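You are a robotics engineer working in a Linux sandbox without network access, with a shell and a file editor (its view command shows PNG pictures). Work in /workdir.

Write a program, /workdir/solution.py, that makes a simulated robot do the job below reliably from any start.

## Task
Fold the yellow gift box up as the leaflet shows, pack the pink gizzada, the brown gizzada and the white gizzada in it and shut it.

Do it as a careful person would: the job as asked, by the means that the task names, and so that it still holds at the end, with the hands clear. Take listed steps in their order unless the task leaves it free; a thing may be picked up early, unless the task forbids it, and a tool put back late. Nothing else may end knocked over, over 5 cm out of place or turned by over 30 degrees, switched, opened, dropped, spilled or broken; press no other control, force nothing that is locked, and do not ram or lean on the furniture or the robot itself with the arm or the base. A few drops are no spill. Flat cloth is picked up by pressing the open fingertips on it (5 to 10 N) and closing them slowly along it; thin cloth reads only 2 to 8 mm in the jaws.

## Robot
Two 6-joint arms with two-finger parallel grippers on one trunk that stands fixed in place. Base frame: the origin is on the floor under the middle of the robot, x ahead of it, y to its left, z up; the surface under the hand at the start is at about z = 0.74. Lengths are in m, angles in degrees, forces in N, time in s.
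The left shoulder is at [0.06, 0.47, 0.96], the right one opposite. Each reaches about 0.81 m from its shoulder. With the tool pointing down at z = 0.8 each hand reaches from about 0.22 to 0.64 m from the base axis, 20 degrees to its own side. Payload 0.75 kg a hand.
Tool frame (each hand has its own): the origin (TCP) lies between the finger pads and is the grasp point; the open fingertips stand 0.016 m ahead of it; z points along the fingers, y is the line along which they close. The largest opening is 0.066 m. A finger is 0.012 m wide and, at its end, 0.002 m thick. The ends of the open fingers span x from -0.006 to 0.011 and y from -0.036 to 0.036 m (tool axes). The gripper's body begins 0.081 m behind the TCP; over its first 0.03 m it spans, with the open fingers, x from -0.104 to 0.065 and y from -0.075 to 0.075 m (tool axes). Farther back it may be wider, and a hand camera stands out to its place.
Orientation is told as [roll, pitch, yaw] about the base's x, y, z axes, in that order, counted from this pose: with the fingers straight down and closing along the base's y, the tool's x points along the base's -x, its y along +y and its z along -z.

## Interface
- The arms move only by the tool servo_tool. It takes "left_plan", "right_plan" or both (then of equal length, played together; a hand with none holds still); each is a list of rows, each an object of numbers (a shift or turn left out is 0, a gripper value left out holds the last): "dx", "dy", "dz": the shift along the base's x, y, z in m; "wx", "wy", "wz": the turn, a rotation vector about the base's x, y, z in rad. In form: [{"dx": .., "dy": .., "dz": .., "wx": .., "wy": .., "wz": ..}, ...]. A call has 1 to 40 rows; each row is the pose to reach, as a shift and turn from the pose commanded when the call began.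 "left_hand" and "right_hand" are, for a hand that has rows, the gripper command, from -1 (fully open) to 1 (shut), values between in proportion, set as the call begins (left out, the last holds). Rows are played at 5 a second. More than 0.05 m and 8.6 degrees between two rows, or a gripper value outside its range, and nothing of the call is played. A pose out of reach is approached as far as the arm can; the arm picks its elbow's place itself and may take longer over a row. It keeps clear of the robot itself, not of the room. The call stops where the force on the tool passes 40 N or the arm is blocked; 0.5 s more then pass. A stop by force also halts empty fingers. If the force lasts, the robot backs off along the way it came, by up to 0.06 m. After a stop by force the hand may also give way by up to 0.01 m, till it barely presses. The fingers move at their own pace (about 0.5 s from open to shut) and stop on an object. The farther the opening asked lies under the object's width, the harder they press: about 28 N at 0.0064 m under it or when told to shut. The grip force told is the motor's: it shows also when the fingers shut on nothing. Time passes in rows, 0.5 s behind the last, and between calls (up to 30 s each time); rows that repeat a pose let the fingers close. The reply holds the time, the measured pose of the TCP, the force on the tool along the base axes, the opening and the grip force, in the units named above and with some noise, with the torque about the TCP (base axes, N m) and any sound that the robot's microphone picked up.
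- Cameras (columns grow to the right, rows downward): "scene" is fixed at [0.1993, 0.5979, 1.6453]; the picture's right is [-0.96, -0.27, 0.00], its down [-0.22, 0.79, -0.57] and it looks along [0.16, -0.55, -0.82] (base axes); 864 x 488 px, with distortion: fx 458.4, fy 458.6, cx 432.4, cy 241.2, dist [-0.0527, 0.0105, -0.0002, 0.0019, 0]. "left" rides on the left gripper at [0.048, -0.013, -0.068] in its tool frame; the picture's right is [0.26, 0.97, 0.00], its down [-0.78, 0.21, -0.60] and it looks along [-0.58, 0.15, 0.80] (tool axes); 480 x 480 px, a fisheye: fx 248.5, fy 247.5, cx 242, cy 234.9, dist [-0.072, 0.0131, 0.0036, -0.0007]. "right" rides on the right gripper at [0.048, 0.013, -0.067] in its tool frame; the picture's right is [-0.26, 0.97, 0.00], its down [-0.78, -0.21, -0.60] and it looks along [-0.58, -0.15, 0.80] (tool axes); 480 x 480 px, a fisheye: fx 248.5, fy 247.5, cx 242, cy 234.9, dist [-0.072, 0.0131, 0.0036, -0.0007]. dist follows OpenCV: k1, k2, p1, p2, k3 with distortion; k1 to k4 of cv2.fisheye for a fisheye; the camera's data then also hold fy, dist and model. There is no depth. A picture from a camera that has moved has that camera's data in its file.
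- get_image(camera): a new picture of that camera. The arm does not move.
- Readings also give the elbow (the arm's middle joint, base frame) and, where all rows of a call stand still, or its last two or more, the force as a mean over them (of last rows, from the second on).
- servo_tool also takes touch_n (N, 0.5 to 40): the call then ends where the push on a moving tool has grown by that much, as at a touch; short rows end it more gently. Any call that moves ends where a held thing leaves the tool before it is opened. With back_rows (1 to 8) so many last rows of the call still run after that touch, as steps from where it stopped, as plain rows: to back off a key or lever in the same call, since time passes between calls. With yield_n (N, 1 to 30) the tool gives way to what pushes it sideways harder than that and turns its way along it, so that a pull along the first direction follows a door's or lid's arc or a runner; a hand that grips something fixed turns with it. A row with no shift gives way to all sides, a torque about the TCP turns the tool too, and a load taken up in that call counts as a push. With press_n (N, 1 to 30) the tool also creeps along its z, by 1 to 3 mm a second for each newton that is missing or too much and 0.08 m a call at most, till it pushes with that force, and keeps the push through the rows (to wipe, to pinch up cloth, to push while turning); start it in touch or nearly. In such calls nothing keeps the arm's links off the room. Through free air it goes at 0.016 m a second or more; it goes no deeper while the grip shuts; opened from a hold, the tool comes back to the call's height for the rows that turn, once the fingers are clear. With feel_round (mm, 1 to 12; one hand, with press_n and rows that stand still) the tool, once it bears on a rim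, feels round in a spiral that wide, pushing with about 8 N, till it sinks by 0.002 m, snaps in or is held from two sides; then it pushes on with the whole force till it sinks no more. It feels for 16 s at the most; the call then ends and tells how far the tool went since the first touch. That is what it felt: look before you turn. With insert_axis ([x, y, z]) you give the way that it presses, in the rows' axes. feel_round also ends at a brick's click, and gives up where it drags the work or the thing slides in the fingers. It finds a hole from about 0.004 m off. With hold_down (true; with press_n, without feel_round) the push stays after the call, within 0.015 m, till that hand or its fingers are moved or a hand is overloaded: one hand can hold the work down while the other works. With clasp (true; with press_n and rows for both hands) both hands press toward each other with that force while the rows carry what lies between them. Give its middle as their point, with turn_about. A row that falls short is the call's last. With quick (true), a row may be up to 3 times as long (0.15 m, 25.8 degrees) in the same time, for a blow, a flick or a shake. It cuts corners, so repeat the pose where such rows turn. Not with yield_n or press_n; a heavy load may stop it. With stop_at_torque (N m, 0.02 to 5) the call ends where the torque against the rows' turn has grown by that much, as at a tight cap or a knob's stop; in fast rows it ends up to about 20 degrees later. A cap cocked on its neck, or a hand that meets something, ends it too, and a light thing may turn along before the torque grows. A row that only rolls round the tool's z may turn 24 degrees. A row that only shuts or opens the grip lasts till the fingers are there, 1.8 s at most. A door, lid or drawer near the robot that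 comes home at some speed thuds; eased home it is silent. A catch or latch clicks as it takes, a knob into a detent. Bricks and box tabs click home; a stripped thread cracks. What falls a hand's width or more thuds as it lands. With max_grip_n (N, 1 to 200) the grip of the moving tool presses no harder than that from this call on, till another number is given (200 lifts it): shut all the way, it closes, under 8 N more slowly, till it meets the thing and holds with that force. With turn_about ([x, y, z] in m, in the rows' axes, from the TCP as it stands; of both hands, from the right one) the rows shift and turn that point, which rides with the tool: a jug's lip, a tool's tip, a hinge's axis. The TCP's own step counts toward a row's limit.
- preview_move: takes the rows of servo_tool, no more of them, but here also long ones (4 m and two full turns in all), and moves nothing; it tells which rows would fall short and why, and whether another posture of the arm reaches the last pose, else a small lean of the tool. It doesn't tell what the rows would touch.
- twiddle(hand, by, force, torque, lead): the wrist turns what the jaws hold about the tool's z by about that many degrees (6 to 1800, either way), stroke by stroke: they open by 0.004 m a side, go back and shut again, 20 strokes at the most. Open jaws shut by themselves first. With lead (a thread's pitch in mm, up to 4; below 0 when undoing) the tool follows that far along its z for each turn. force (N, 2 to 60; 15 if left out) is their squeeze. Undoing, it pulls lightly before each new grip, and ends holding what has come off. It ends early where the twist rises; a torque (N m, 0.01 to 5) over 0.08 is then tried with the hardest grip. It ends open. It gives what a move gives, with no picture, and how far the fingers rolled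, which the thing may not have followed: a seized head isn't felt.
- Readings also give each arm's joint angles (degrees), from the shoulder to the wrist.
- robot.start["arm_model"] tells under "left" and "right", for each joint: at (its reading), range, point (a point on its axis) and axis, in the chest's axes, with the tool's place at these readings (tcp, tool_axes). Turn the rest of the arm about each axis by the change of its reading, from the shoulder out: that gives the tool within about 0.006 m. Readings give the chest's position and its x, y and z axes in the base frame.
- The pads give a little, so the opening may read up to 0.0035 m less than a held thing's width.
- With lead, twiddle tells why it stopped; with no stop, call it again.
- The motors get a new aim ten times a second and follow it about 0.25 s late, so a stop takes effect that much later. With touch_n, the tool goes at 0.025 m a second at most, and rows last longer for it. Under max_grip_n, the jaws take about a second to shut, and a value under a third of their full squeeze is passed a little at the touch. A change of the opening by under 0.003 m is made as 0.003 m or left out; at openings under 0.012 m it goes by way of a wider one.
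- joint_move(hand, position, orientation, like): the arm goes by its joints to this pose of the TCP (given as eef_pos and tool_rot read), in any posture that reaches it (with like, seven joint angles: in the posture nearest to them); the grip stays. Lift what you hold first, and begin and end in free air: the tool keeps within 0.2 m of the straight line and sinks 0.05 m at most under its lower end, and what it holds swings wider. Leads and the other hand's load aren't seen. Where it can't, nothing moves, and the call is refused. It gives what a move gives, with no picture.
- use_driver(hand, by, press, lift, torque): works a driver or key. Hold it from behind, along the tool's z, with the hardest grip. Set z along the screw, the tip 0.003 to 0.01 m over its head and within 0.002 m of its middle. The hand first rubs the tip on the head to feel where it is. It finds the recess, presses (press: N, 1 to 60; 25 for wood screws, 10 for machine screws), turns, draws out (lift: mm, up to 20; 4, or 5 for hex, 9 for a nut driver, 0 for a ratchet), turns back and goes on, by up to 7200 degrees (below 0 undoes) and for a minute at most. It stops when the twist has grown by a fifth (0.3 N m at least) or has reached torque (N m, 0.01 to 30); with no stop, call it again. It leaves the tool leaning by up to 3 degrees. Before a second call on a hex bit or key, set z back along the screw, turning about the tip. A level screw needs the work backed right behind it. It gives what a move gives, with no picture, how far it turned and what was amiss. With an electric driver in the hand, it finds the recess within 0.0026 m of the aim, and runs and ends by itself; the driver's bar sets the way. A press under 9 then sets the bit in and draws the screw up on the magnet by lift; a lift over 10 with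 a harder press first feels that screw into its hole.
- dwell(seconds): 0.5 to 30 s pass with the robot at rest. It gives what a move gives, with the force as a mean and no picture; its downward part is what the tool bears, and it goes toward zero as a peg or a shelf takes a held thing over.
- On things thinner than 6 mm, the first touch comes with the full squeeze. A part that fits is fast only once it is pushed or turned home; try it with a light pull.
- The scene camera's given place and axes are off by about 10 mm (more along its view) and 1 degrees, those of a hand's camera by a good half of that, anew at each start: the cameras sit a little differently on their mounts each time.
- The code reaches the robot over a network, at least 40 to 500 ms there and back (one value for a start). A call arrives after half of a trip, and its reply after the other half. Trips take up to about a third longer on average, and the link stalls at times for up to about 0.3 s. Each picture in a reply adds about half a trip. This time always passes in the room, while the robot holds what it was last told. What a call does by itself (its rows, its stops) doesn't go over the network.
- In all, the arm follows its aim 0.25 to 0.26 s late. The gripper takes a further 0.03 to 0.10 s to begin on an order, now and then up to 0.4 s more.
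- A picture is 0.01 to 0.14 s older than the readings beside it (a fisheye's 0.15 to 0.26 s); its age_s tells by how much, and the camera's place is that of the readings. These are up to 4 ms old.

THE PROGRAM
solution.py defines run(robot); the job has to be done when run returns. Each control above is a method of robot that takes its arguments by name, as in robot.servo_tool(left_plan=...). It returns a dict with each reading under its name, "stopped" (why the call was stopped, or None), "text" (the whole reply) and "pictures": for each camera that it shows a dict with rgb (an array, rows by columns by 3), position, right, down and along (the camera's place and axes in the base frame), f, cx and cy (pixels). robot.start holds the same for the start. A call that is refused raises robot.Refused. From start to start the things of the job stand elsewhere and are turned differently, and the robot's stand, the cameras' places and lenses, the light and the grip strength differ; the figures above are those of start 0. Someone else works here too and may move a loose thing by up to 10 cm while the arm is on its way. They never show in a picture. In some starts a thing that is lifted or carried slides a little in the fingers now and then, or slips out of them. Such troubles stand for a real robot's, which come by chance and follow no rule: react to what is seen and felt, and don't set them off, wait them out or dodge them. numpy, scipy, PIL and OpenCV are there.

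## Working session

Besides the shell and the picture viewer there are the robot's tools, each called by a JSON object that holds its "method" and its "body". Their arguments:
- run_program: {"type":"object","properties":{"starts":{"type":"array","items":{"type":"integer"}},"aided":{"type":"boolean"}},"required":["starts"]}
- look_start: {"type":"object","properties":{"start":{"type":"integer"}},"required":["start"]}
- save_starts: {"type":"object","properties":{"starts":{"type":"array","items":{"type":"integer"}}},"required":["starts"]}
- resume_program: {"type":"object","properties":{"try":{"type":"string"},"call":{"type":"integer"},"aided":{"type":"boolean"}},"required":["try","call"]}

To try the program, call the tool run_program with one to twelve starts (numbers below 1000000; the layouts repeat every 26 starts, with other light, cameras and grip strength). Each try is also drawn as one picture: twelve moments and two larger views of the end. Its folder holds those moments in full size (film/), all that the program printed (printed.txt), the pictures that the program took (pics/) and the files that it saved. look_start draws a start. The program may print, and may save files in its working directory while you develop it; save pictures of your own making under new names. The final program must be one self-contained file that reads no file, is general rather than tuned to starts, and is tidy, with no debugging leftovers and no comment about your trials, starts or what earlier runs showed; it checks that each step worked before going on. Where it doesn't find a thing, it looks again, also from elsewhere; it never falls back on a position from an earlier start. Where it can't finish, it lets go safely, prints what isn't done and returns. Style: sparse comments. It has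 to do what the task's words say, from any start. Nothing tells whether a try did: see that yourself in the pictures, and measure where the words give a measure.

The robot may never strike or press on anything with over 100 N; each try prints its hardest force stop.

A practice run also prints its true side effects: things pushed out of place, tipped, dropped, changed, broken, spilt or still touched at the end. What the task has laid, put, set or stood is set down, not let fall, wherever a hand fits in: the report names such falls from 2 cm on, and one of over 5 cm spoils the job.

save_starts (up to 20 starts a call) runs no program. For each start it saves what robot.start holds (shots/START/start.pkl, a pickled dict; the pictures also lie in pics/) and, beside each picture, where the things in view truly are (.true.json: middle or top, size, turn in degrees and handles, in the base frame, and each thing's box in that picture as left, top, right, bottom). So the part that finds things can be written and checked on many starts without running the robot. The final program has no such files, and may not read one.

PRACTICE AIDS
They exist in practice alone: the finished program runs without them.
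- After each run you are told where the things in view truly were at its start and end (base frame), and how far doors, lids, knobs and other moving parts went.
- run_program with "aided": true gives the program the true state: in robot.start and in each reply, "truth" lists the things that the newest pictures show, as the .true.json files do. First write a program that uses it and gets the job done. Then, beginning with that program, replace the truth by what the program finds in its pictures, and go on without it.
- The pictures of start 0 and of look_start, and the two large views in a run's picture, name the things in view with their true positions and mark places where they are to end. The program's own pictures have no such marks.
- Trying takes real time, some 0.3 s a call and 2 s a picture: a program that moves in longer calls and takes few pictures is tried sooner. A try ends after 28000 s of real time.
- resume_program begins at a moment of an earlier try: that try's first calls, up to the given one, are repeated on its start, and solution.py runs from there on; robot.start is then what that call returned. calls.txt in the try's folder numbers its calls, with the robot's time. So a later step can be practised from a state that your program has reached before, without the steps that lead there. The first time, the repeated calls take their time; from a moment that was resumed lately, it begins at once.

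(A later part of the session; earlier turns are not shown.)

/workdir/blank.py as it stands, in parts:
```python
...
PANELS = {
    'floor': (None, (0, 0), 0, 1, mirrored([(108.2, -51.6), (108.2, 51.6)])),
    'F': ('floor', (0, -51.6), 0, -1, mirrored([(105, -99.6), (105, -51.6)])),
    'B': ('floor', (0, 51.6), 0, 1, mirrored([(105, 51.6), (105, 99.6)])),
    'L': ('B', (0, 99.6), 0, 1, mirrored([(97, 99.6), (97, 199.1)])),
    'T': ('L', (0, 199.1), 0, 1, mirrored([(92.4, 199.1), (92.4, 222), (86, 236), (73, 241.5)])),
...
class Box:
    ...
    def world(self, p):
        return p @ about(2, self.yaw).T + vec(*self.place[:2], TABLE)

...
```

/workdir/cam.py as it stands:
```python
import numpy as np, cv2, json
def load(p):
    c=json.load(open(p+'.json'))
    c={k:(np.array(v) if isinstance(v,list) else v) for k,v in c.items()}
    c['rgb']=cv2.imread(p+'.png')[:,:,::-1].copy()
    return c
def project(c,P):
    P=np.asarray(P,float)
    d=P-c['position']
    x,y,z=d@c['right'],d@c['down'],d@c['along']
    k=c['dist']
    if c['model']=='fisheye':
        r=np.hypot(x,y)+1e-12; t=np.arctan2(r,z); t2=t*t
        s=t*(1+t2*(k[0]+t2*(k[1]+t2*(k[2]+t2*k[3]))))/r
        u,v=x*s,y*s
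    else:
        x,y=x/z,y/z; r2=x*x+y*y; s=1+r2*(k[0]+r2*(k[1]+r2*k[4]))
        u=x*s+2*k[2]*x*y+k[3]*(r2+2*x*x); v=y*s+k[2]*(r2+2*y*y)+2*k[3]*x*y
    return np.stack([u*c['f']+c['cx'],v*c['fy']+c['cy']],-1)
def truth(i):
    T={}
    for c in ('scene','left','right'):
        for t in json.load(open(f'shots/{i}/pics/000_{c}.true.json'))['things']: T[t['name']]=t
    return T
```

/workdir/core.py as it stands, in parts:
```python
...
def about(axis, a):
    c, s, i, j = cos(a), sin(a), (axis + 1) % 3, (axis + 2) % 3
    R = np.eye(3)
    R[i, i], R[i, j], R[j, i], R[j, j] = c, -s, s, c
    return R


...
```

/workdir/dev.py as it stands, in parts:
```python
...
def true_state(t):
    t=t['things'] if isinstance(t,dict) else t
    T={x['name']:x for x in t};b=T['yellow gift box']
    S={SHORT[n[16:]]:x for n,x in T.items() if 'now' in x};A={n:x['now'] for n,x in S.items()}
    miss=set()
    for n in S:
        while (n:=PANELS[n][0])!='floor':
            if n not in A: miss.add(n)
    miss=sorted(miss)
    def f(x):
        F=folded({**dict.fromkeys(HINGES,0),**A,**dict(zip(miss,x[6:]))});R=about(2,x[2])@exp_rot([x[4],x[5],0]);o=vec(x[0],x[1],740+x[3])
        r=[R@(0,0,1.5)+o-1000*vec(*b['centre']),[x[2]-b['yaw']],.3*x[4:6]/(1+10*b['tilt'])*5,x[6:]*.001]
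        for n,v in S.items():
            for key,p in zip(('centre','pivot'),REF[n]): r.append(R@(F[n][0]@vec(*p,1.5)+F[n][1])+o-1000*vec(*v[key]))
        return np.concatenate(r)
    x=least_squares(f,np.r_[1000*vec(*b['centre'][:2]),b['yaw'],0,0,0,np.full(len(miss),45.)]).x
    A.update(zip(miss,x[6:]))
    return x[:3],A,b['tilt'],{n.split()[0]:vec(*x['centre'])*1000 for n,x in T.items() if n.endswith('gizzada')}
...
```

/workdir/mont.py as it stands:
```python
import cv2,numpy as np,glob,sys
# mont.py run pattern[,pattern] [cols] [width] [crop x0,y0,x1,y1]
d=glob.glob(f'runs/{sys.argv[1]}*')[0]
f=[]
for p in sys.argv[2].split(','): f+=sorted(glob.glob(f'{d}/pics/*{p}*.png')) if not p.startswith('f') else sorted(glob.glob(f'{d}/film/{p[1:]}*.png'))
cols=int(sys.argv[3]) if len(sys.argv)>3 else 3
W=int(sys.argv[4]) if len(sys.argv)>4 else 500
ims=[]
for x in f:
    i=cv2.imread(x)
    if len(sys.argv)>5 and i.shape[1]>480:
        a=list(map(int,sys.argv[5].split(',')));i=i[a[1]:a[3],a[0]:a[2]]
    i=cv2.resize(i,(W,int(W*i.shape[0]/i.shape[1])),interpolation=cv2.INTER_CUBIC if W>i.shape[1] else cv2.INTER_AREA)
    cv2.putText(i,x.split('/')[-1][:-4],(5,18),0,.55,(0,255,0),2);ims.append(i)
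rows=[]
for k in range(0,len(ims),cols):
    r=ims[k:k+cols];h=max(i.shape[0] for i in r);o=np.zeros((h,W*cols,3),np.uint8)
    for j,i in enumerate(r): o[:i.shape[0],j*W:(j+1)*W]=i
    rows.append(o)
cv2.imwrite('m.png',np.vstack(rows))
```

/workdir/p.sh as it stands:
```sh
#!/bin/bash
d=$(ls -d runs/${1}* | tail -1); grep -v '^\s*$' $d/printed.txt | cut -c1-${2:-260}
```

```bash
cd /workdir && ./p.sh 058 | grep -v "~"
```

```text
186 steadied | l [-81  54 109] e[-1  2 -1] w2 g33 | r [188 -43  99] e[ 1  2 -3] w44 g0 | box d[0.1 2.6] 0.2 B=90 F=91 lfe=89 li=99 lo=90 lt=80 ro=89 rt=83 rw=2
188 on | r [ 29  56 191] e[-1  2  0] w0 g26 | box d[0.3 2.8] 0.4 T=-2
189 tuck 8 | l [-81  54 108] e[-1  2 -1] w2 g33 | r [ 29  50 191] e[-1  1  0] w0 g26 | box d[0.3 2.8] 0.3 tilt 1 L=2 T=6
190 tuck 16 | r [ 30  44 190] e[0 1 0] w0 g26 | box d[0.2 2.8] 0.3 tilt 1 L=3 T=12
191 tuck 30 | r [ 30  38 189] e[0 5 3] w0 g25 | box d[0.1 3.8] -0.1 T=16
192 tuck 50 | r [ 30  26 183] e[0 4 5] w0 g26 | box d[0.1 3.9] -0.2 tilt 1 T=36
193 tuck 70 | r [ 29  15 169] e[-1  0  4] w0 g26 | box d[0.1 3.8] -0.1 T=63
194 tuck 95 | r [ 30  13 141] e[ 0 -1 -7] w0 g25 | box d[0.5 5. ] 0.5 L=1 T=105 ri=96
195 tuck 115 | r [ 30  17 131] e[ 0  0 -6] w0 g26 | box d[0.9 5.6] 0.9 F=89 T=121
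196 tuck 138 | r [ 33  29 124] e[ 3  3 -3] w0 g26 | box d[1.8 6.9] 2.7 T=140
197 tuck 138 | box d[1.8 6.7] 2.7 
198 dwell | box d[1.8 6.8] 2.8 B=91
201 free | l [-171   52  131] e[-1 -1 -3] w30 g0 | r [ 30  15 186] e[ 0  0 -2] w0 g26 | box d[0.2 2.2] 0.7 T=83
== done j.park([LEFT]),j.fold_tuck(RIGHT),j.track(),need(j.box.angle["T"]>60) call 201 t 405.6
203 pinned | r [-31  47 150] e[-1  0  0] w0 g26 | box d[0.  0.1] 0.2 T=96
205 behind | l [-124   63   96] e[-1  0 -2] w0 g26 | box d[-0.1  0.2] 0.1 
206 sweep | l [-124   65   97] e[-2  0 -1] w50 g0 | box d[-0.1  0.2] 0.1 lw=34
207 sweep | l [-119   58   97] e[-5  5 -1] w50 g0 | box d[-0.1  0.1] 0.1 lw=49
208 sweep | l [-106   50   96] e[-4  2 -1] w50 g0 | box d[-0.1  0.1] 0.1 lw=80
209 sweep | l [-91  50  97] e[-2  2  0] w50 g0 | box d[-0.1  0.1] 0.1 lw=110
210 sweep | l [-82  55  97] e[-4  3  0] w50 g1 | box d[-0.1  0.2] 0.2 lw=132
211 pinched | l [-76  50  95] e[-1  1 -2] w5 g19 | box d[-0.1  0.2] 0.2 lw=172
212 dwell | box d[-0.1  0.2] 0.2 
213 open | l [-77  33  97] e[-2  0 -1] w66 g0 | box d[-0.1  0.2] 0.2 lw=96
215 free | l [-178   31   96] e[-1 -1 -2] w66 g0 | r [-30  46 173] e[ 0 -2 -3] w0 g25 | box d[-0.   0.2] 0.2 T=83
== done j.fold_wing(LEFT),j.park([RIGHT],175),j.track() call 216 t 430.3
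219 pinned | l [ 31  43 151] e[ 1 -3  1] w0 g26 | r [184 -45  97] e[ 0  1 -4] w0 g26 | box d[ 0.1 -0.1] 0.0 L=2 T=95
221 behind | r [122  63  96] e[-1  0 -2] w0 g26 | box d[ 0.1 -0.1] 0.0 
222 sweep | r [122  65  96] e[ 0  2 -1] w50 g0 | box d[ 0.1 -0.1] 0.1 rw=30
223 sweep | r [116  58  96] e[ 2  5 -1] w49 g0 | box d[ 0.1 -0. ] 0.0 rw=51
224 sweep | r [103  49  96] e[ 1  1 -1] w50 g0 | box d[ 0.1 -0.1] 0.0 rw=85
225 sweep | r [88 48 96] e[ 0  0 -1] w50 g0 | box d[ 0.1 -0.1] 0.1 rw=115
226 sweep | r [80 53 96] e[ 1  2 -1] w50 g1 | box d[ 0.1 -0.1] 0.0 rw=136
227 pinched | r [75 47 94] e[ 0 -1 -3] w6 g27 | box d[ 0.3 -0.6] -0.3 rw=172
228 dwell | box d[ 0.3 -0.6] -0.3 
229 open | r [74 31 96] e[-1 -1 -1] w66 g0 | box d[ 1.3 -4.5] -2.5 L=0 rw=97
231 free | l [ 32  40 173] e[ 2 -6 -2] w0 g26 | r [178  32  96] e[ 1  0 -1] w66 g0 | box d[ 1.3 -4.3] -2.4 T=83
== done j.park([LEFT],0),j.fold_wing(RIGHT),j.track() call 231 t 458.7
234 on | l [-56  48 151] e[-1 -1  1] w0 g26 | r [185 -45 100] e[ 1  0 -2] w66 g0 | box d[-0.1 -0.2] -0.0 T=95
235 lid 46 | l [-54 -22 121] e[ 1 -1  2] w0 g25 | box d[0.6 0.8] 0.0 L=45 T=83
237 pressed | r [ 0  5 94] e[-1  0  0] w0 g22 | box d[0.4 0.1] -0.0 L=48
238 handed | l [-99 -46 148] e[ 1  0 -1] w0 g26 | box d[ 0.1 -0.3] -0.2 
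240 before | l [ -1 -51 106] e[-1  2  2] w0 g26 | box d[ 0.1 -0.5] -0.2 L=50
241 lid 48 | l [  1 -42  93] e[1 2 2] w0 g25 | box d[0.2 0.1] -0.1 T=99
242 lid 50 | l [  3 -40  86] e[ 3 -2  2] w0 g26 | r [ 2  4 87] e[ 1  0 -5] w0 g22 | box d[2.3 4.9] -0.2 L=56 T=101
243 lid 55 | l [  3 -39  78] e[3 2 3] w0 g25 | r [ 3  4 90] e[2 4 2] w0 g23 | box d[2.5 5.6] -0.5 L=54 T=108
244 lid 60 | l [ -1 -40  69] e[-1  2 -1] w0 g26 | r [ 3  2 88] e[2 5 4] w0 g23 | box d[2.5 5.7] -0.5 L=57 T=111
245 lid 65 | l [ -4 -41  64] e[-4  3 -2] w0 g26 | r [ 3 -1 82] e[2 4 3] w0 g23 | box d[2.6 5.6] -0.6 L=63
246 lid 70 | l [ -3 -44  62] e[-3  1 -1] w0 g26 | r [ 2 -6 74] e[1 1 0] w0 g23 | box d[2.  5.2] -1.2 L=71
247 lid 73 | l [ -4 -46  55] e[-4  1 -2] w0 g26 | r [  2 -10  69] e[ 1 -2 -2] w0 g23 | box d[1.9 5.3] -1.4 L=76 T=108
248 alone | l [-57 -65 100] e[ 3  1 -1] w0 g26 | box d[-2.9 -3.1] -1.6 T=100
250 lid 80 | l [-184  -44  100] e[ 1  1 -2] w0 g26 | r [ -4 -22  58] e[ -5 -12  -6] w0 g23 | box d[-2.7 -3.6] -1.6 L=86 T=93
251 lid 86 | r [ -2 -23  52] e[ -3 -12  -6] w0 g22 | box d[-1.2 -4.6] -1.7 L=91 T=88
252 lid 91 | r [ -2 -23  52] e[ -3 -12  -1] w0 g22 | box d[-1.2 -4.6] -1.7 
253 lid 91 | box d[-1.2 -4.6] -1.7 
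254 press | box d[-1.2 -4.7] -1.7 
255 lifted | r [  0 -16  72] e[-1 -4 -2] w0 g23 | box d[-1.6 -3.4] -1.6 
256 free | r [  1 -12 133] e[ 0  0 -1] w0 g22 | box d[-1.6 -3.5] -1.6 
258  | r [187 -43 101] e[ 3  2 -1] w0 g22 | box d[-1.6 -3.3] -1.6 B=92 F=89 L=91 lfe=89 li=99 lo=90 lt=80 lw=96 ri=96 ro=89 rt=83 rw=97
259  | box d[-1.6 -3.3] -1.6 B=92 F=89 L=91 lfe=89 li=99 lo=90 lt=80 lw=96 ri=96 ro=89 rt=83 rw=97
== done j.park([RIGHT],0),j.shut(RIGHT),j.park([RIGHT]),j.wait(5),j.note(),j.wait(25),j.note() call 259 t 541.6
```

```bash
cd /workdir && cp ops.py old/ops3.py && cp core.py old/core3.py && python3 mont.py 058 f09,f10,f11 3 500 150,50,600,400
```

```text
(no output)
```

View /workdir/m.png

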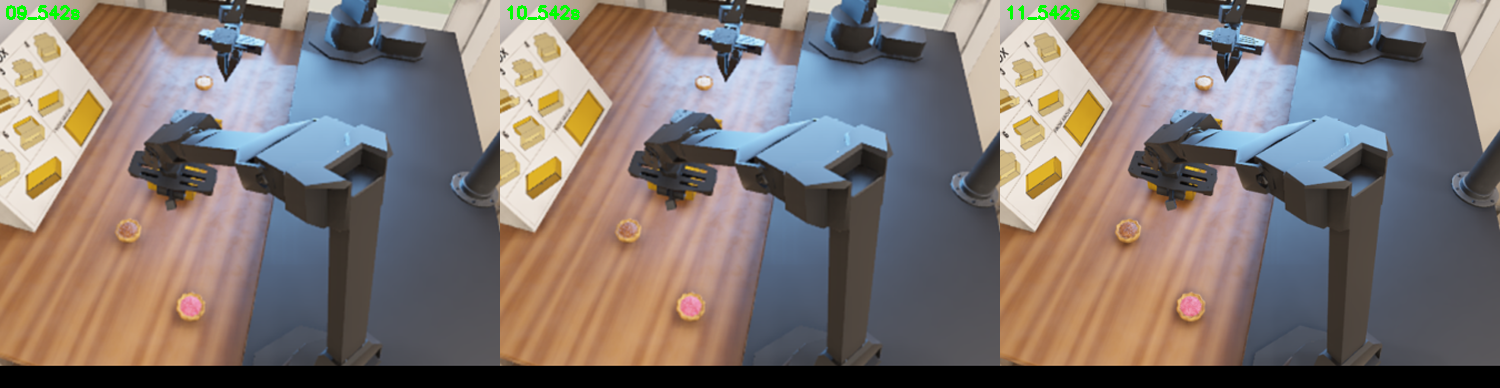

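```bash
cd /workdir && cat > /tmp/lay.py <<'E'
import sys; sys.path.insert(0,'/workdir')
from geo import *
import cam,pickle
ims=[]
for i in range(26):
    T=cam.truth(i);im=np.full((280,330,3),255,np.uint8)
    px=lambda p:np.int32(np.c_[165-np.atleast_2d(p)[:,1]/4,260-np.atleast_2d(p)[:,0]/4])
    b=T['yellow gift box'];B=Box();B.place=vec(*np.array(b['centre'][:2])*1000,b['yaw'])
    for n,v in PANELS.items(): cv2.fillPoly(im,[px(B.world(np.c_[v[4],np.zeros(len(v[4]))]))],(40,200,240))
    o=f"{i:2d} box {B.place.round()} "
    for n,c in (('pink',(200,100,255)),('brown',(30,70,120)),('white',(150,150,150))):
        g=T.get(n+' gizzada')
        if g: p=np.array(g['centre'])*1000;cv2.circle(im,tuple(map(int,px(p)[0])),6,c,-1);o+=f'{n[0]}{p[:2].round()} '
    l=T.get('gift box leaflet')
    if l:
        p=np.array(l['centre'])*1000;R=about(2,l['yaw']);sz=np.array(l['size'])*1000
        cv2.polylines(im,[px(np.array([(a*sz[0]/2,c*sz[1]/2,0) for a,c in((1,1),(1,-1),(-1,-1),(-1,1))])@R.T+p)],True,(0,0,0));o+=f"leaf {p.round()} {l['yaw']} {sz.round()}"
    cv2.line(im,(0,260-48),(330,260-48),(0,0,255));cv2.putText(im,str(i),(5,20),0,.6,(0,0,0),2)
    for y in(-470,470): cv2.circle(im,tuple(map(int,px((60,y))[0])),4,(0,0,0),-1)
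    ims.append(im[30:]);cv2.putText(ims[-1],str(i),(5,20),0,.6,(0,0,0),2);print(o)
ims+=[np.zeros_like(ims[0])]*4
cv2.imwrite('m.png',np.vstack([np.hstack(ims[i:i+5]) for i in range(0,30,5)]))
E
python3 /tmp/lay.py
```

```text
 0 box [ 317.   81. -101.] p[270. 390.] b[457. 226.] w[ 477. -293.] 
 1 box [445. -13. -24.] p[456. 298.] b[228. 328.] w[ 378. -366.] 
 2 box [399. -86.   7.] p[241. 223.] b[341. 295.] w[ 343. -370.] 
 3 box [ 347. -118.  -77.] p[363. 236.] b[268. 201.] w[ 316. -367.] 
 4 box [ 358.  -22. -119.] p[406. 279.] b[523. 225.] w[ 294. -312.] 
 5 box [358. -45. -96.] p[639. 155.] b[510. 246.] w[ 548. -268.] 
 6 box [ 395. -130.  -45.] p[292. 211.] b[357. 322.] w[ 425. -347.] 
 7 box [416. -67.  52.] p[449. 201.] b[469. 308.] w[ 408. -299.] 
 8 box [ 291. -113.  -93.] p[278. 245.] b[441. 219.] w[ 411. -407.] 
 9 box [390.   9. -93.] p[375. 290.] b[549. 278.] w[ 430. -284.] 
10 box [408. -62. -15.] p[297. 216.] b[457. 236.] w[ 403. -350.] 
11 box [ 443. -120.  111.] p[531. 242.] b[409. 201.] w[ 338. -379.] 
12 box [445.  56.  93.] p[340. 317.] b[634. 149.] w[ 480. -264.] 
13 box [ 352.    8. -115.] p[406. 350.] b[225. 300.] w[ 375. -305.] 
14 box [345. -48. -79.] p[252. 244.] b[356. 319.] w[ 271. -307.] 
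15 box [352. -83. -94.] p[655. 154.] b[461. 248.] w[ 579. -298.] 
16 box [365.  13. 136.] p[465. 203.] b[505. 320.] w[ 356. -292.] 
17 box [440.  -2. 152.] p[330. 270.] b[517. 205.] w[ 560. -279.] 
18 box [435. -11. 138.] p[303. 284.] b[395. 292.] w[ 316. -309.] 
19 box [379. 105. -81.] p[401. 431.] b[241. 310.] w[ 468. -283.] 
20 box [430.  16.  82.] p[317. 225.] b[581. 227.] w[ 373. -283.] 
21 box [378. -95. -87.] p[375. 251.] b[685. 206.] w[ 511. -288.] 
22 box [337. -35. -88.] p[285. 345.] b[434. 212.] w[ 420. -290.] 
23 box [499.   1. 100.] p[361. 208.] b[569. 221.] w[ 436. -290.] 
24 box [ 376. -108.  -33.] p[345. 239.] b[264. 272.] w[ 346. -430.] 
25 box [ 343.  -57. -102.] p[439. 229.] b[518. 304.] w[ 382. -343.] 
```

View /workdir/m.png

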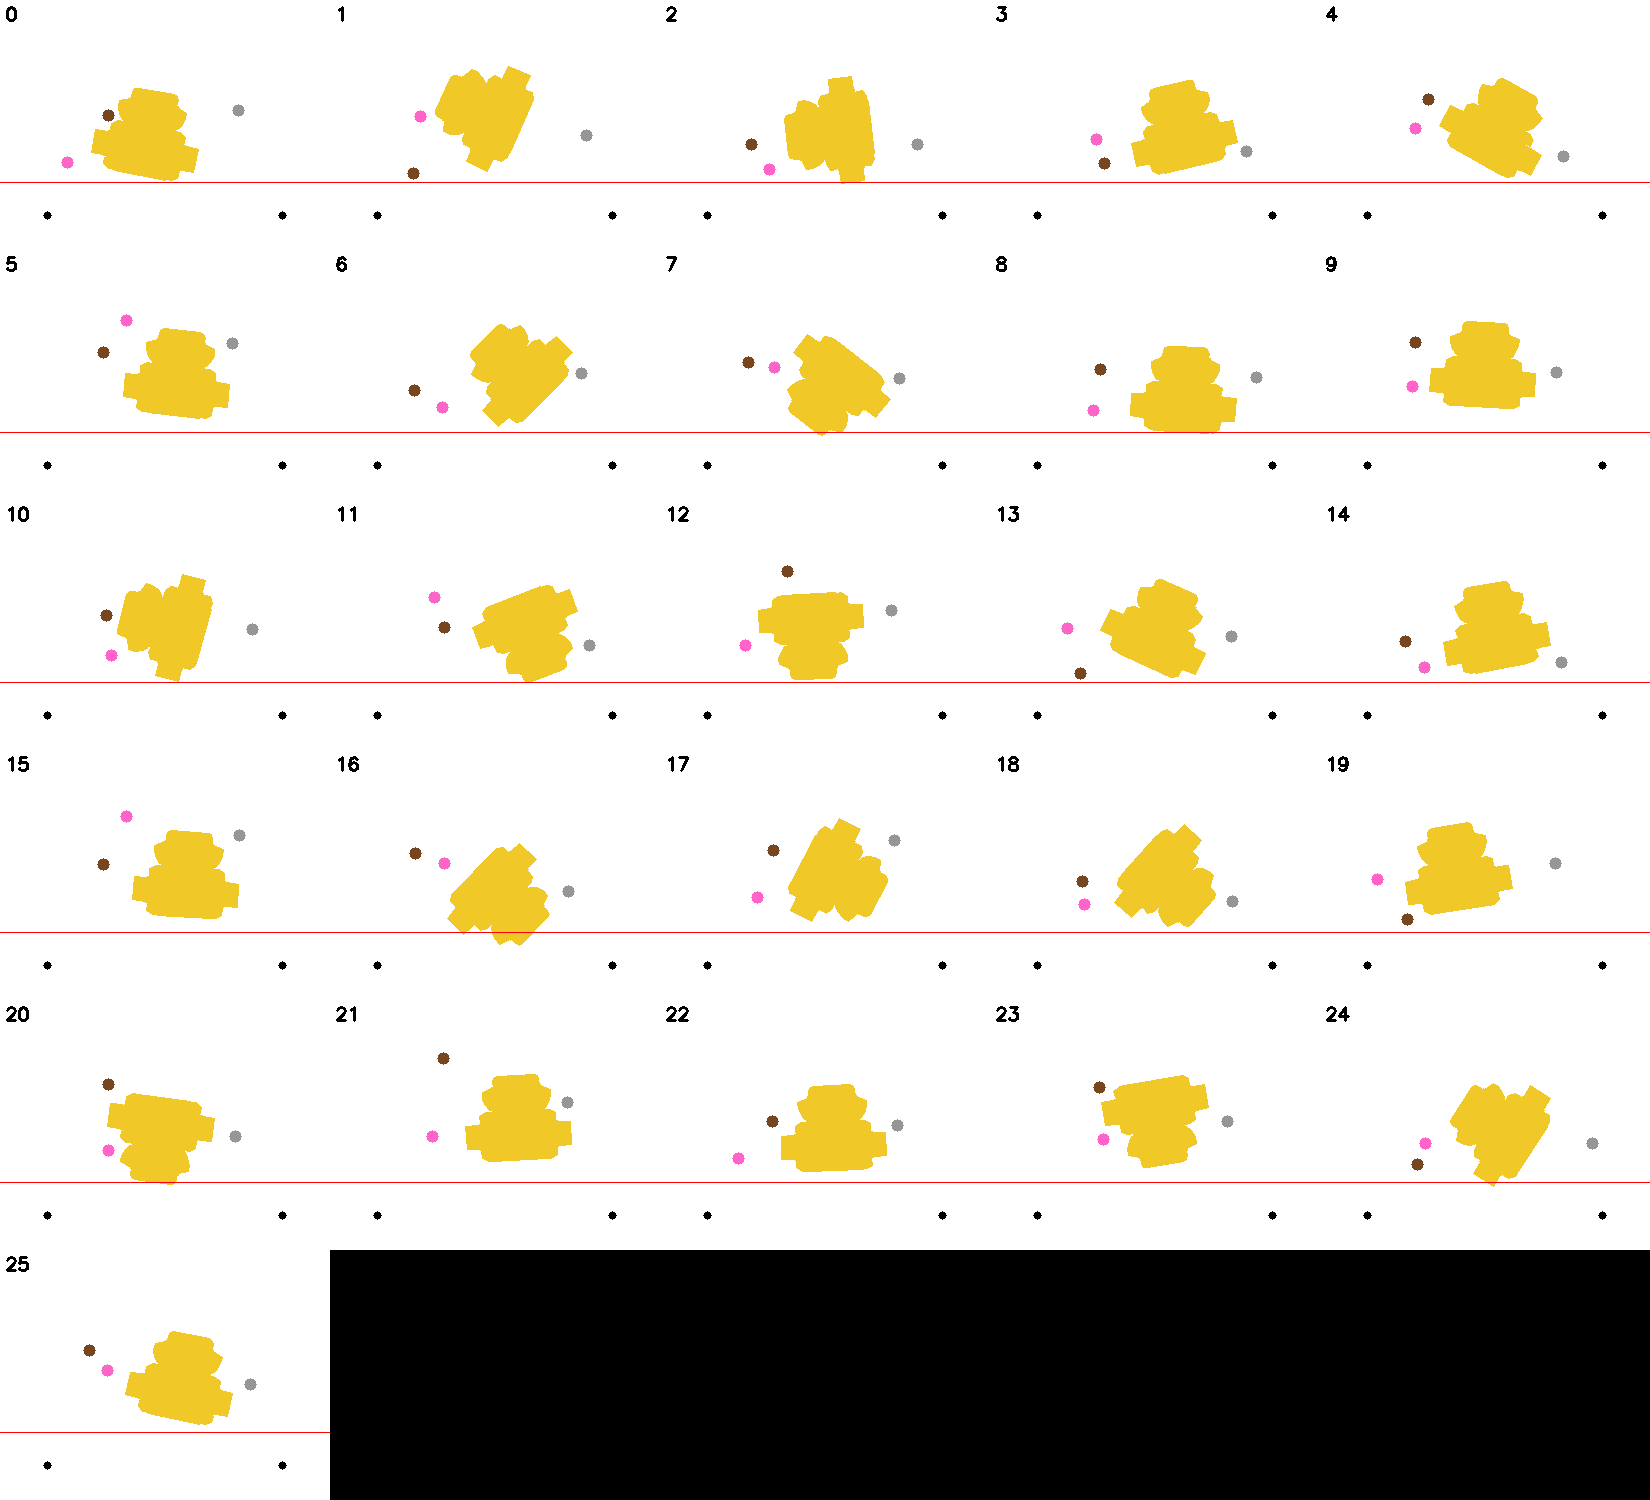

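```bash
cd /workdir && ls && wc -l core.py blank.py ops.py geo.py dev.py cam.py vis.py && cat core.py
```

```text
__pycache__
blank.py
cam.py
core.py
d.sh
dev.py
fit22.pkl
geo.py
kin.py
lib.py
m.png
mont.py
old
ops.py
p.sh
pics
rig.py
runs
shots
solution.py
start0
tab.py
vis.py
  269 core.py
   78 blank.py
  376 ops.py
   96 geo.py
  134 dev.py
   24 cam.py
   48 vis.py
 1025 total
from collections import namedtuple

import cv2
import numpy as np
from scipy.optimize import least_squares
from scipy.spatial.transform import Rotation

LEFT, RIGHT = -1, 1
NAME = {LEFT: 'left', RIGHT: 'right'}
TABLE = 740.
ZERO = np.zeros(3)


class Trouble(Exception):
    pass


class Slipped(Trouble):
    pass


# ---------------------------------------------------------------- geometry (mm, degrees, N)

def vec(*v):
    return np.array(v, float)


def norm(v):
    return np.linalg.norm(v, axis=-1)


def sin(a):
    return np.sin(np.radians(a))


def cos(a):
    return np.cos(np.radians(a))


def wrap(a):
    return (a + 180) % 360 - 180


def about(axis, a):
    c, s, i, j = cos(a), sin(a), (axis + 1) % 3, (axis + 2) % 3
    R = np.eye(3)
    R[i, i], R[i, j], R[j, i], R[j, j] = c, -s, s, c
    return R


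def exp_rot(v):
    return Rotation.from_rotvec(np.radians(v)).as_matrix()


def log_rot(R):
    return np.degrees(Rotation.from_matrix(R).as_rotvec())


# ---------------------------------------------------------------- arms

DOWN = np.diag([-1., 1, -1])
FLANGE = np.array([[0, 0, 1.], [0, 1, 0], [-1, 0, 0]])
TIP = vec(2.5, 0, 16)
UPPER, FORE, HAND = vec(60, 0, 300), 300., 199.7
LIMITS = np.array([[-175, -100, 4, -175, 6, -175], [175, 69, 175, 175, 124, 175]])
STIFFNESS = np.radians([80, 230, 200, 40, 70, 20]) * 1000
SAG = vec(0, .155, .15, .4, .4, 0)
FRICTION, FRICTION_BY_LOAD = vec(.27, .17, .44, .18, .17, .25), vec(0, .068, 0, 0, 0, 0)

# a pose of the fingertips, with the force and moment that they are to exert there
Way = namedtuple('Way', 'p R force moment', defaults=(ZERO, ZERO))


def shoulder(k):
    return vec(60, -470 * k, 960)


def chain(k, q):
    p, R, axes, joints = shoulder(k), np.eye(3), [], []
    links = (ZERO, UPPER, (FORE, 0, 0), ZERO, ZERO, (HAND, 0, 0))
    for axis, sign, angle, link in zip((2, 1, 1, 0, 1, 0), (k, 1, 1, k, 1, k), q - vec(0, 0, 90, 0, 0, 0), links):
        axes.append(R[:, axis] * sign)
        joints.append(p)
        R = R @ about(axis, sign * angle)
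        p = p + R @ link
    R = R @ FLANGE
    return p + R @ TIP, R, np.array(axes), np.array(joints)


def inverse(k, p, R):
    w = p - R @ TIP - HAND * R[:, 2] - shoulder(k)
    r, d, upper = norm(w[:2]), norm(w), norm(UPPER)
    bend = np.arccos(np.clip((upper ** 2 + d * d - FORE ** 2) / (2 * upper * d), -1, 1))
    u = np.pi / 2 - np.arctan2(w[2], r) - bend
    swing, dip = np.degrees([np.arctan2(w[1], w[0]), np.arctan2(upper * np.cos(u) - w[2], r - upper * np.sin(u))])
    lift = np.degrees(u - np.arctan2(UPPER[0], UPPER[2]))
    M = (about(2, swing) @ about(1, dip)).T @ R @ FLANGE.T
    a, b, c = np.degrees([np.arctan2(M[1, 0], -M[2, 0]), np.arccos(np.clip(M[0, 0], -1, 1)), np.arctan2(M[0, 1], M[0, 2])])
    return vec(k * swing, lift, dip - lift + 90, k * a, b, k * c)


def gravity_load(R, axes, joints):
    fore = (joints[3] - joints[2]) / FORE
    mass = vec(0, .8, .32, .41, .12, .75)
    centre = np.array([joints[0], joints[1] + .65 * (joints[2] - joints[1]), joints[2] + 100 * fore,
                       joints[2] + 250 * fore, joints[3] + 40 * R[:, 2], joints[3] + R @ (-12, 0, 110)])
    lever = np.array([mass[j:] @ (centre[j:] - joints[j]) for j in range(6)])
    return (np.cross(lever, (0, 0, -9.81e-3)) * axes).sum(1)


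def read_pose(reply, k):
    R = Rotation.from_euler('xyz', reply[NAME[k] + '_tool_rot'], degrees=True).as_matrix() @ DOWN
    return 1000 * vec(*reply[NAME[k] + '_eef_pos']) + R @ TIP, R


def true_pose(k, q, errors):
    """Pose of the fingertips at joint readings q; errors: 6 joint zeros, 3 of the base, 6 of the camera's mount."""
    p, R = chain(k, q + errors[:6])[:2]
    return p + errors[6:9], R


class Arm:
    droop = trim = np.zeros(6)

    def __init__(self, k, reply):
        self.k, self.errors = k, np.zeros(15)
        self.read(reply)
        self.forget()

    def read(self, reply):
        self.q = inverse(self.k, *read_pose(reply, self.k))
        self.width = 1000 * reply[NAME[self.k] + '_width']

    def forget(self):
        self.goal, self.heading = self.q, np.zeros(6)
        self.command = self.aim(self.pose())

    def pose(self):
        return Way(*true_pose(self.k, self.q, self.errors))

    def fingertip(self, finger):
        """Lowest corner of a fingertip; finger is 1 or -1 along the closing line, mirrored for the left hand."""
        p, R = self.pose()[:2]
        return p + R @ (-6 * np.sign(R[2, 0]), self.k * finger * self.width / 2, 0)

    def target(self):
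        return Way(*true_pose(self.k, self.goal, self.errors), *self.load)

    def solve(self, way):
        return inverse(self.k, way.p - self.errors[6:9], way.R) - self.errors[:6]

    def reaches(self, way, margin=0):
        q = self.solve(way)
        return (q > LIMITS[0] + margin).all() and (q < LIMITS[1] - margin).all()

    def prepare(self, way, firm):
        """Unless the hand is to press on something, joints that have stuck off their goal set out from where they are."""
        self.trim = np.clip(self.trim + .7 * (self.goal - self.q), -2, 2) * firm
        if norm(way.force) < 1 and not firm:
            self.goal = np.where(abs(self.q - self.goal) > .2, self.q, self.goal)

    def aim(self, way):
        """The pose to command so that the soft joints come to rest at way and exert its force."""
        q = self.solve(way)
        self.heading = np.clip(self.heading + (q - self.goal) / .1, -1, 1)
        self.goal, self.load = q, way[2:]
        p, R, axes, joints = chain(self.k, q)
        weight = gravity_load(R, axes, joints)
        torque = np.cross(axes, p - joints) @ way.force + axes @ way.moment
        slack = self.heading * (FRICTION + FRICTION_BY_LOAD * abs(weight))
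        return chain(self.k, q + slack + self.droop + self.trim - SAG * weight + torque / STIFFNESS)[:2]

    def swing(self, a, b):
        """Ways along the line from a to b, turned as by even motion of the joints, which keeps the wrist in range."""
        qa, qb = self.solve(a), self.solve(b)
        steps = np.linspace(0, 1, 3 + int(abs(qb - qa).max() / 12))[1:]
        return [Way(a.p + (b.p - a.p) * t, true_pose(self.k, qa + (qb - qa) * t, self.errors)[1]) for t in steps]


def between(a, b, t):
    mix = lambda u, v: u + (v - u) * t
    return Way(mix(a.p, b.p), exp_rot(log_rot(b.R @ a.R.T) * t) @ a.R, mix(a.force, b.force), mix(a.moment, b.moment))


class Rig:
    def __init__(self, robot):
        self.robot, self.reply = robot, robot.start
        self.arm = {k: Arm(k, robot.start) for k in NAME}
        self.clicks = 0

    def take(self, reply):
        self.reply = reply
        self.clicks += 'click' in reply['text']
        for arm in self.arm.values():
            arm.read(reply)

    def synchronise(self):
        """Rows count from the commanded pose, which is known only after an absolute move."""
        for k, arm in self.arm.items():
            arm.forget()
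            now = arm.pose()
            p, R = arm.aim(Way(now.p + (0, 0, 5), now.R))
            rpy = Rotation.from_matrix(R @ DOWN).as_euler('xyz', degrees=True)
            self.take(self.robot.joint_move(hand=NAME[k], position=list((p - R @ TIP) / 1000), orientation=list(rpy)))
            arm.command = p, R

    def move(self, paths, speed=120, turn=35, rest=0, opening=None, grip=None, firm=()):
        """Plays each hand's way or list of ways; opening (mm) goes to all the hands that move, or by hand.

        The hands in firm make up for what they fell short by in their last move."""
        legs, ends = {}, {}
        for k, path in paths.items():
            legs[k] = [self.arm[k].target()] + (path if isinstance(path, list) else [path])
            ends[k] = np.cumsum([0] + [max(norm(b.p - a.p) / speed, norm(log_rot(b.R @ a.R.T)) / turn,
                                           norm(b.force - a.force) / 25, 1e-3) for a, b in zip(legs[k], legs[k][1:])])
        n = int(np.ceil(5 * max(t[-1] for t in ends.values())))
        ways = {}
        for k, leg in legs.items():
            at = np.interp(np.linspace(0, ends[k][-1], n + 1)[1:-1], ends[k], range(len(leg)))
            ways[k] = [between(leg[int(t)], leg[int(t) + 1], t % 1) for t in at] + leg[-1:]
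        for k in ways:
            if not all(self.arm[k].reaches(w) for w in ways[k]):
                raise Trouble(f'the {NAME[k]} hand cannot reach there')
        for k in ways:
            self.arm[k].prepare(ways[k][0], k in firm)
        rows = {k: [self.arm[k].aim(w) for w in ways[k] + ways[k][-1:] * rest] for k in ways}
        rows = self.refine(rows)
        options = {} if grip is None else {'max_grip_n': grip}
        if opening is not None:
            for k, width in (opening if isinstance(opening, dict) else dict.fromkeys(rows, opening)).items():
                options[NAME[k] + '_hand'] = float(np.clip(1 - width / 33, -1, 1))
        for i in range(0, max(map(len, rows.values())), 40):
            self.play({k: x[i:i + 40] for k, x in rows.items()}, dict(options))

    def refine(self, rows):
        """Splits the steps that are too long for one row."""
        steps = {k: [Way(*pose) for pose in [self.arm[k].command] + rows[k]] for k in rows}
        steps = {k: list(zip(w, w[1:])) for k, w in steps.items()}
        parts = np.max([[1 + int(norm(log_rot(b.R @ a.R.T)) / 8.3) for a, b in s] for s in steps.values()], axis=0)
        return {k: [between(a, b, (i + 1) / n)[:2] for (a, b), n in zip(s, parts) for i in range(n)] for k, s in steps.items()}

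    def play(self, rows, options):
        for k, poses in rows.items():
            p0, R0 = self.arm[k].command
            steps = [np.r_[(p - R @ TIP - p0 + R0 @ TIP) / 1000, np.radians(log_rot(R @ R0.T))] for p, R in poses]
            options[NAME[k] + '_plan'] = [dict(zip(('dx', 'dy', 'dz', 'wx', 'wy', 'wz'), s.tolist())) for s in steps]
            self.arm[k].command = poses[-1]
        self.take(self.robot.servo_tool(**options))
        if self.reply['stopped'] or 'out of reach' in self.reply['text']:
            for arm in self.arm.values():
                arm.forget()
            why = self.reply['stopped'] or 'out of reach'
            raise (Slipped if 'left the tool' in why else Trouble)(f'a move was cut short ({why})')

    def travel(self, goals, over, opening=None):
        """Goes up to a height over the table, across, and down to each hand's way."""
        paths = {}
        for k, goal in goals.items():
            a, b = (Way(vec(*w.p[:2], max(w.p[2], TABLE + over)), w.R) for w in (self.arm[k].target(), goal))
            paths[k] = [a] + self.arm[k].swing(a, b) + [goal]
        self.move(paths, speed=150, turn=36, opening=opening, grip=None if opening is None else 200)
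        for arm in map(self.arm.get, goals):
            arm.droop = arm.droop + .3 * np.clip(arm.goal - arm.q, -.5, .5) * (SAG > 0)

    def jaws(self, hands, opening, grip=None, rest=3):
        self.move({k: self.arm[k].target() for k in hands}, opening=opening, grip=grip, rest=rest)

    def wait(self, seconds):
        self.take(self.robot.dwell(seconds=seconds))
```

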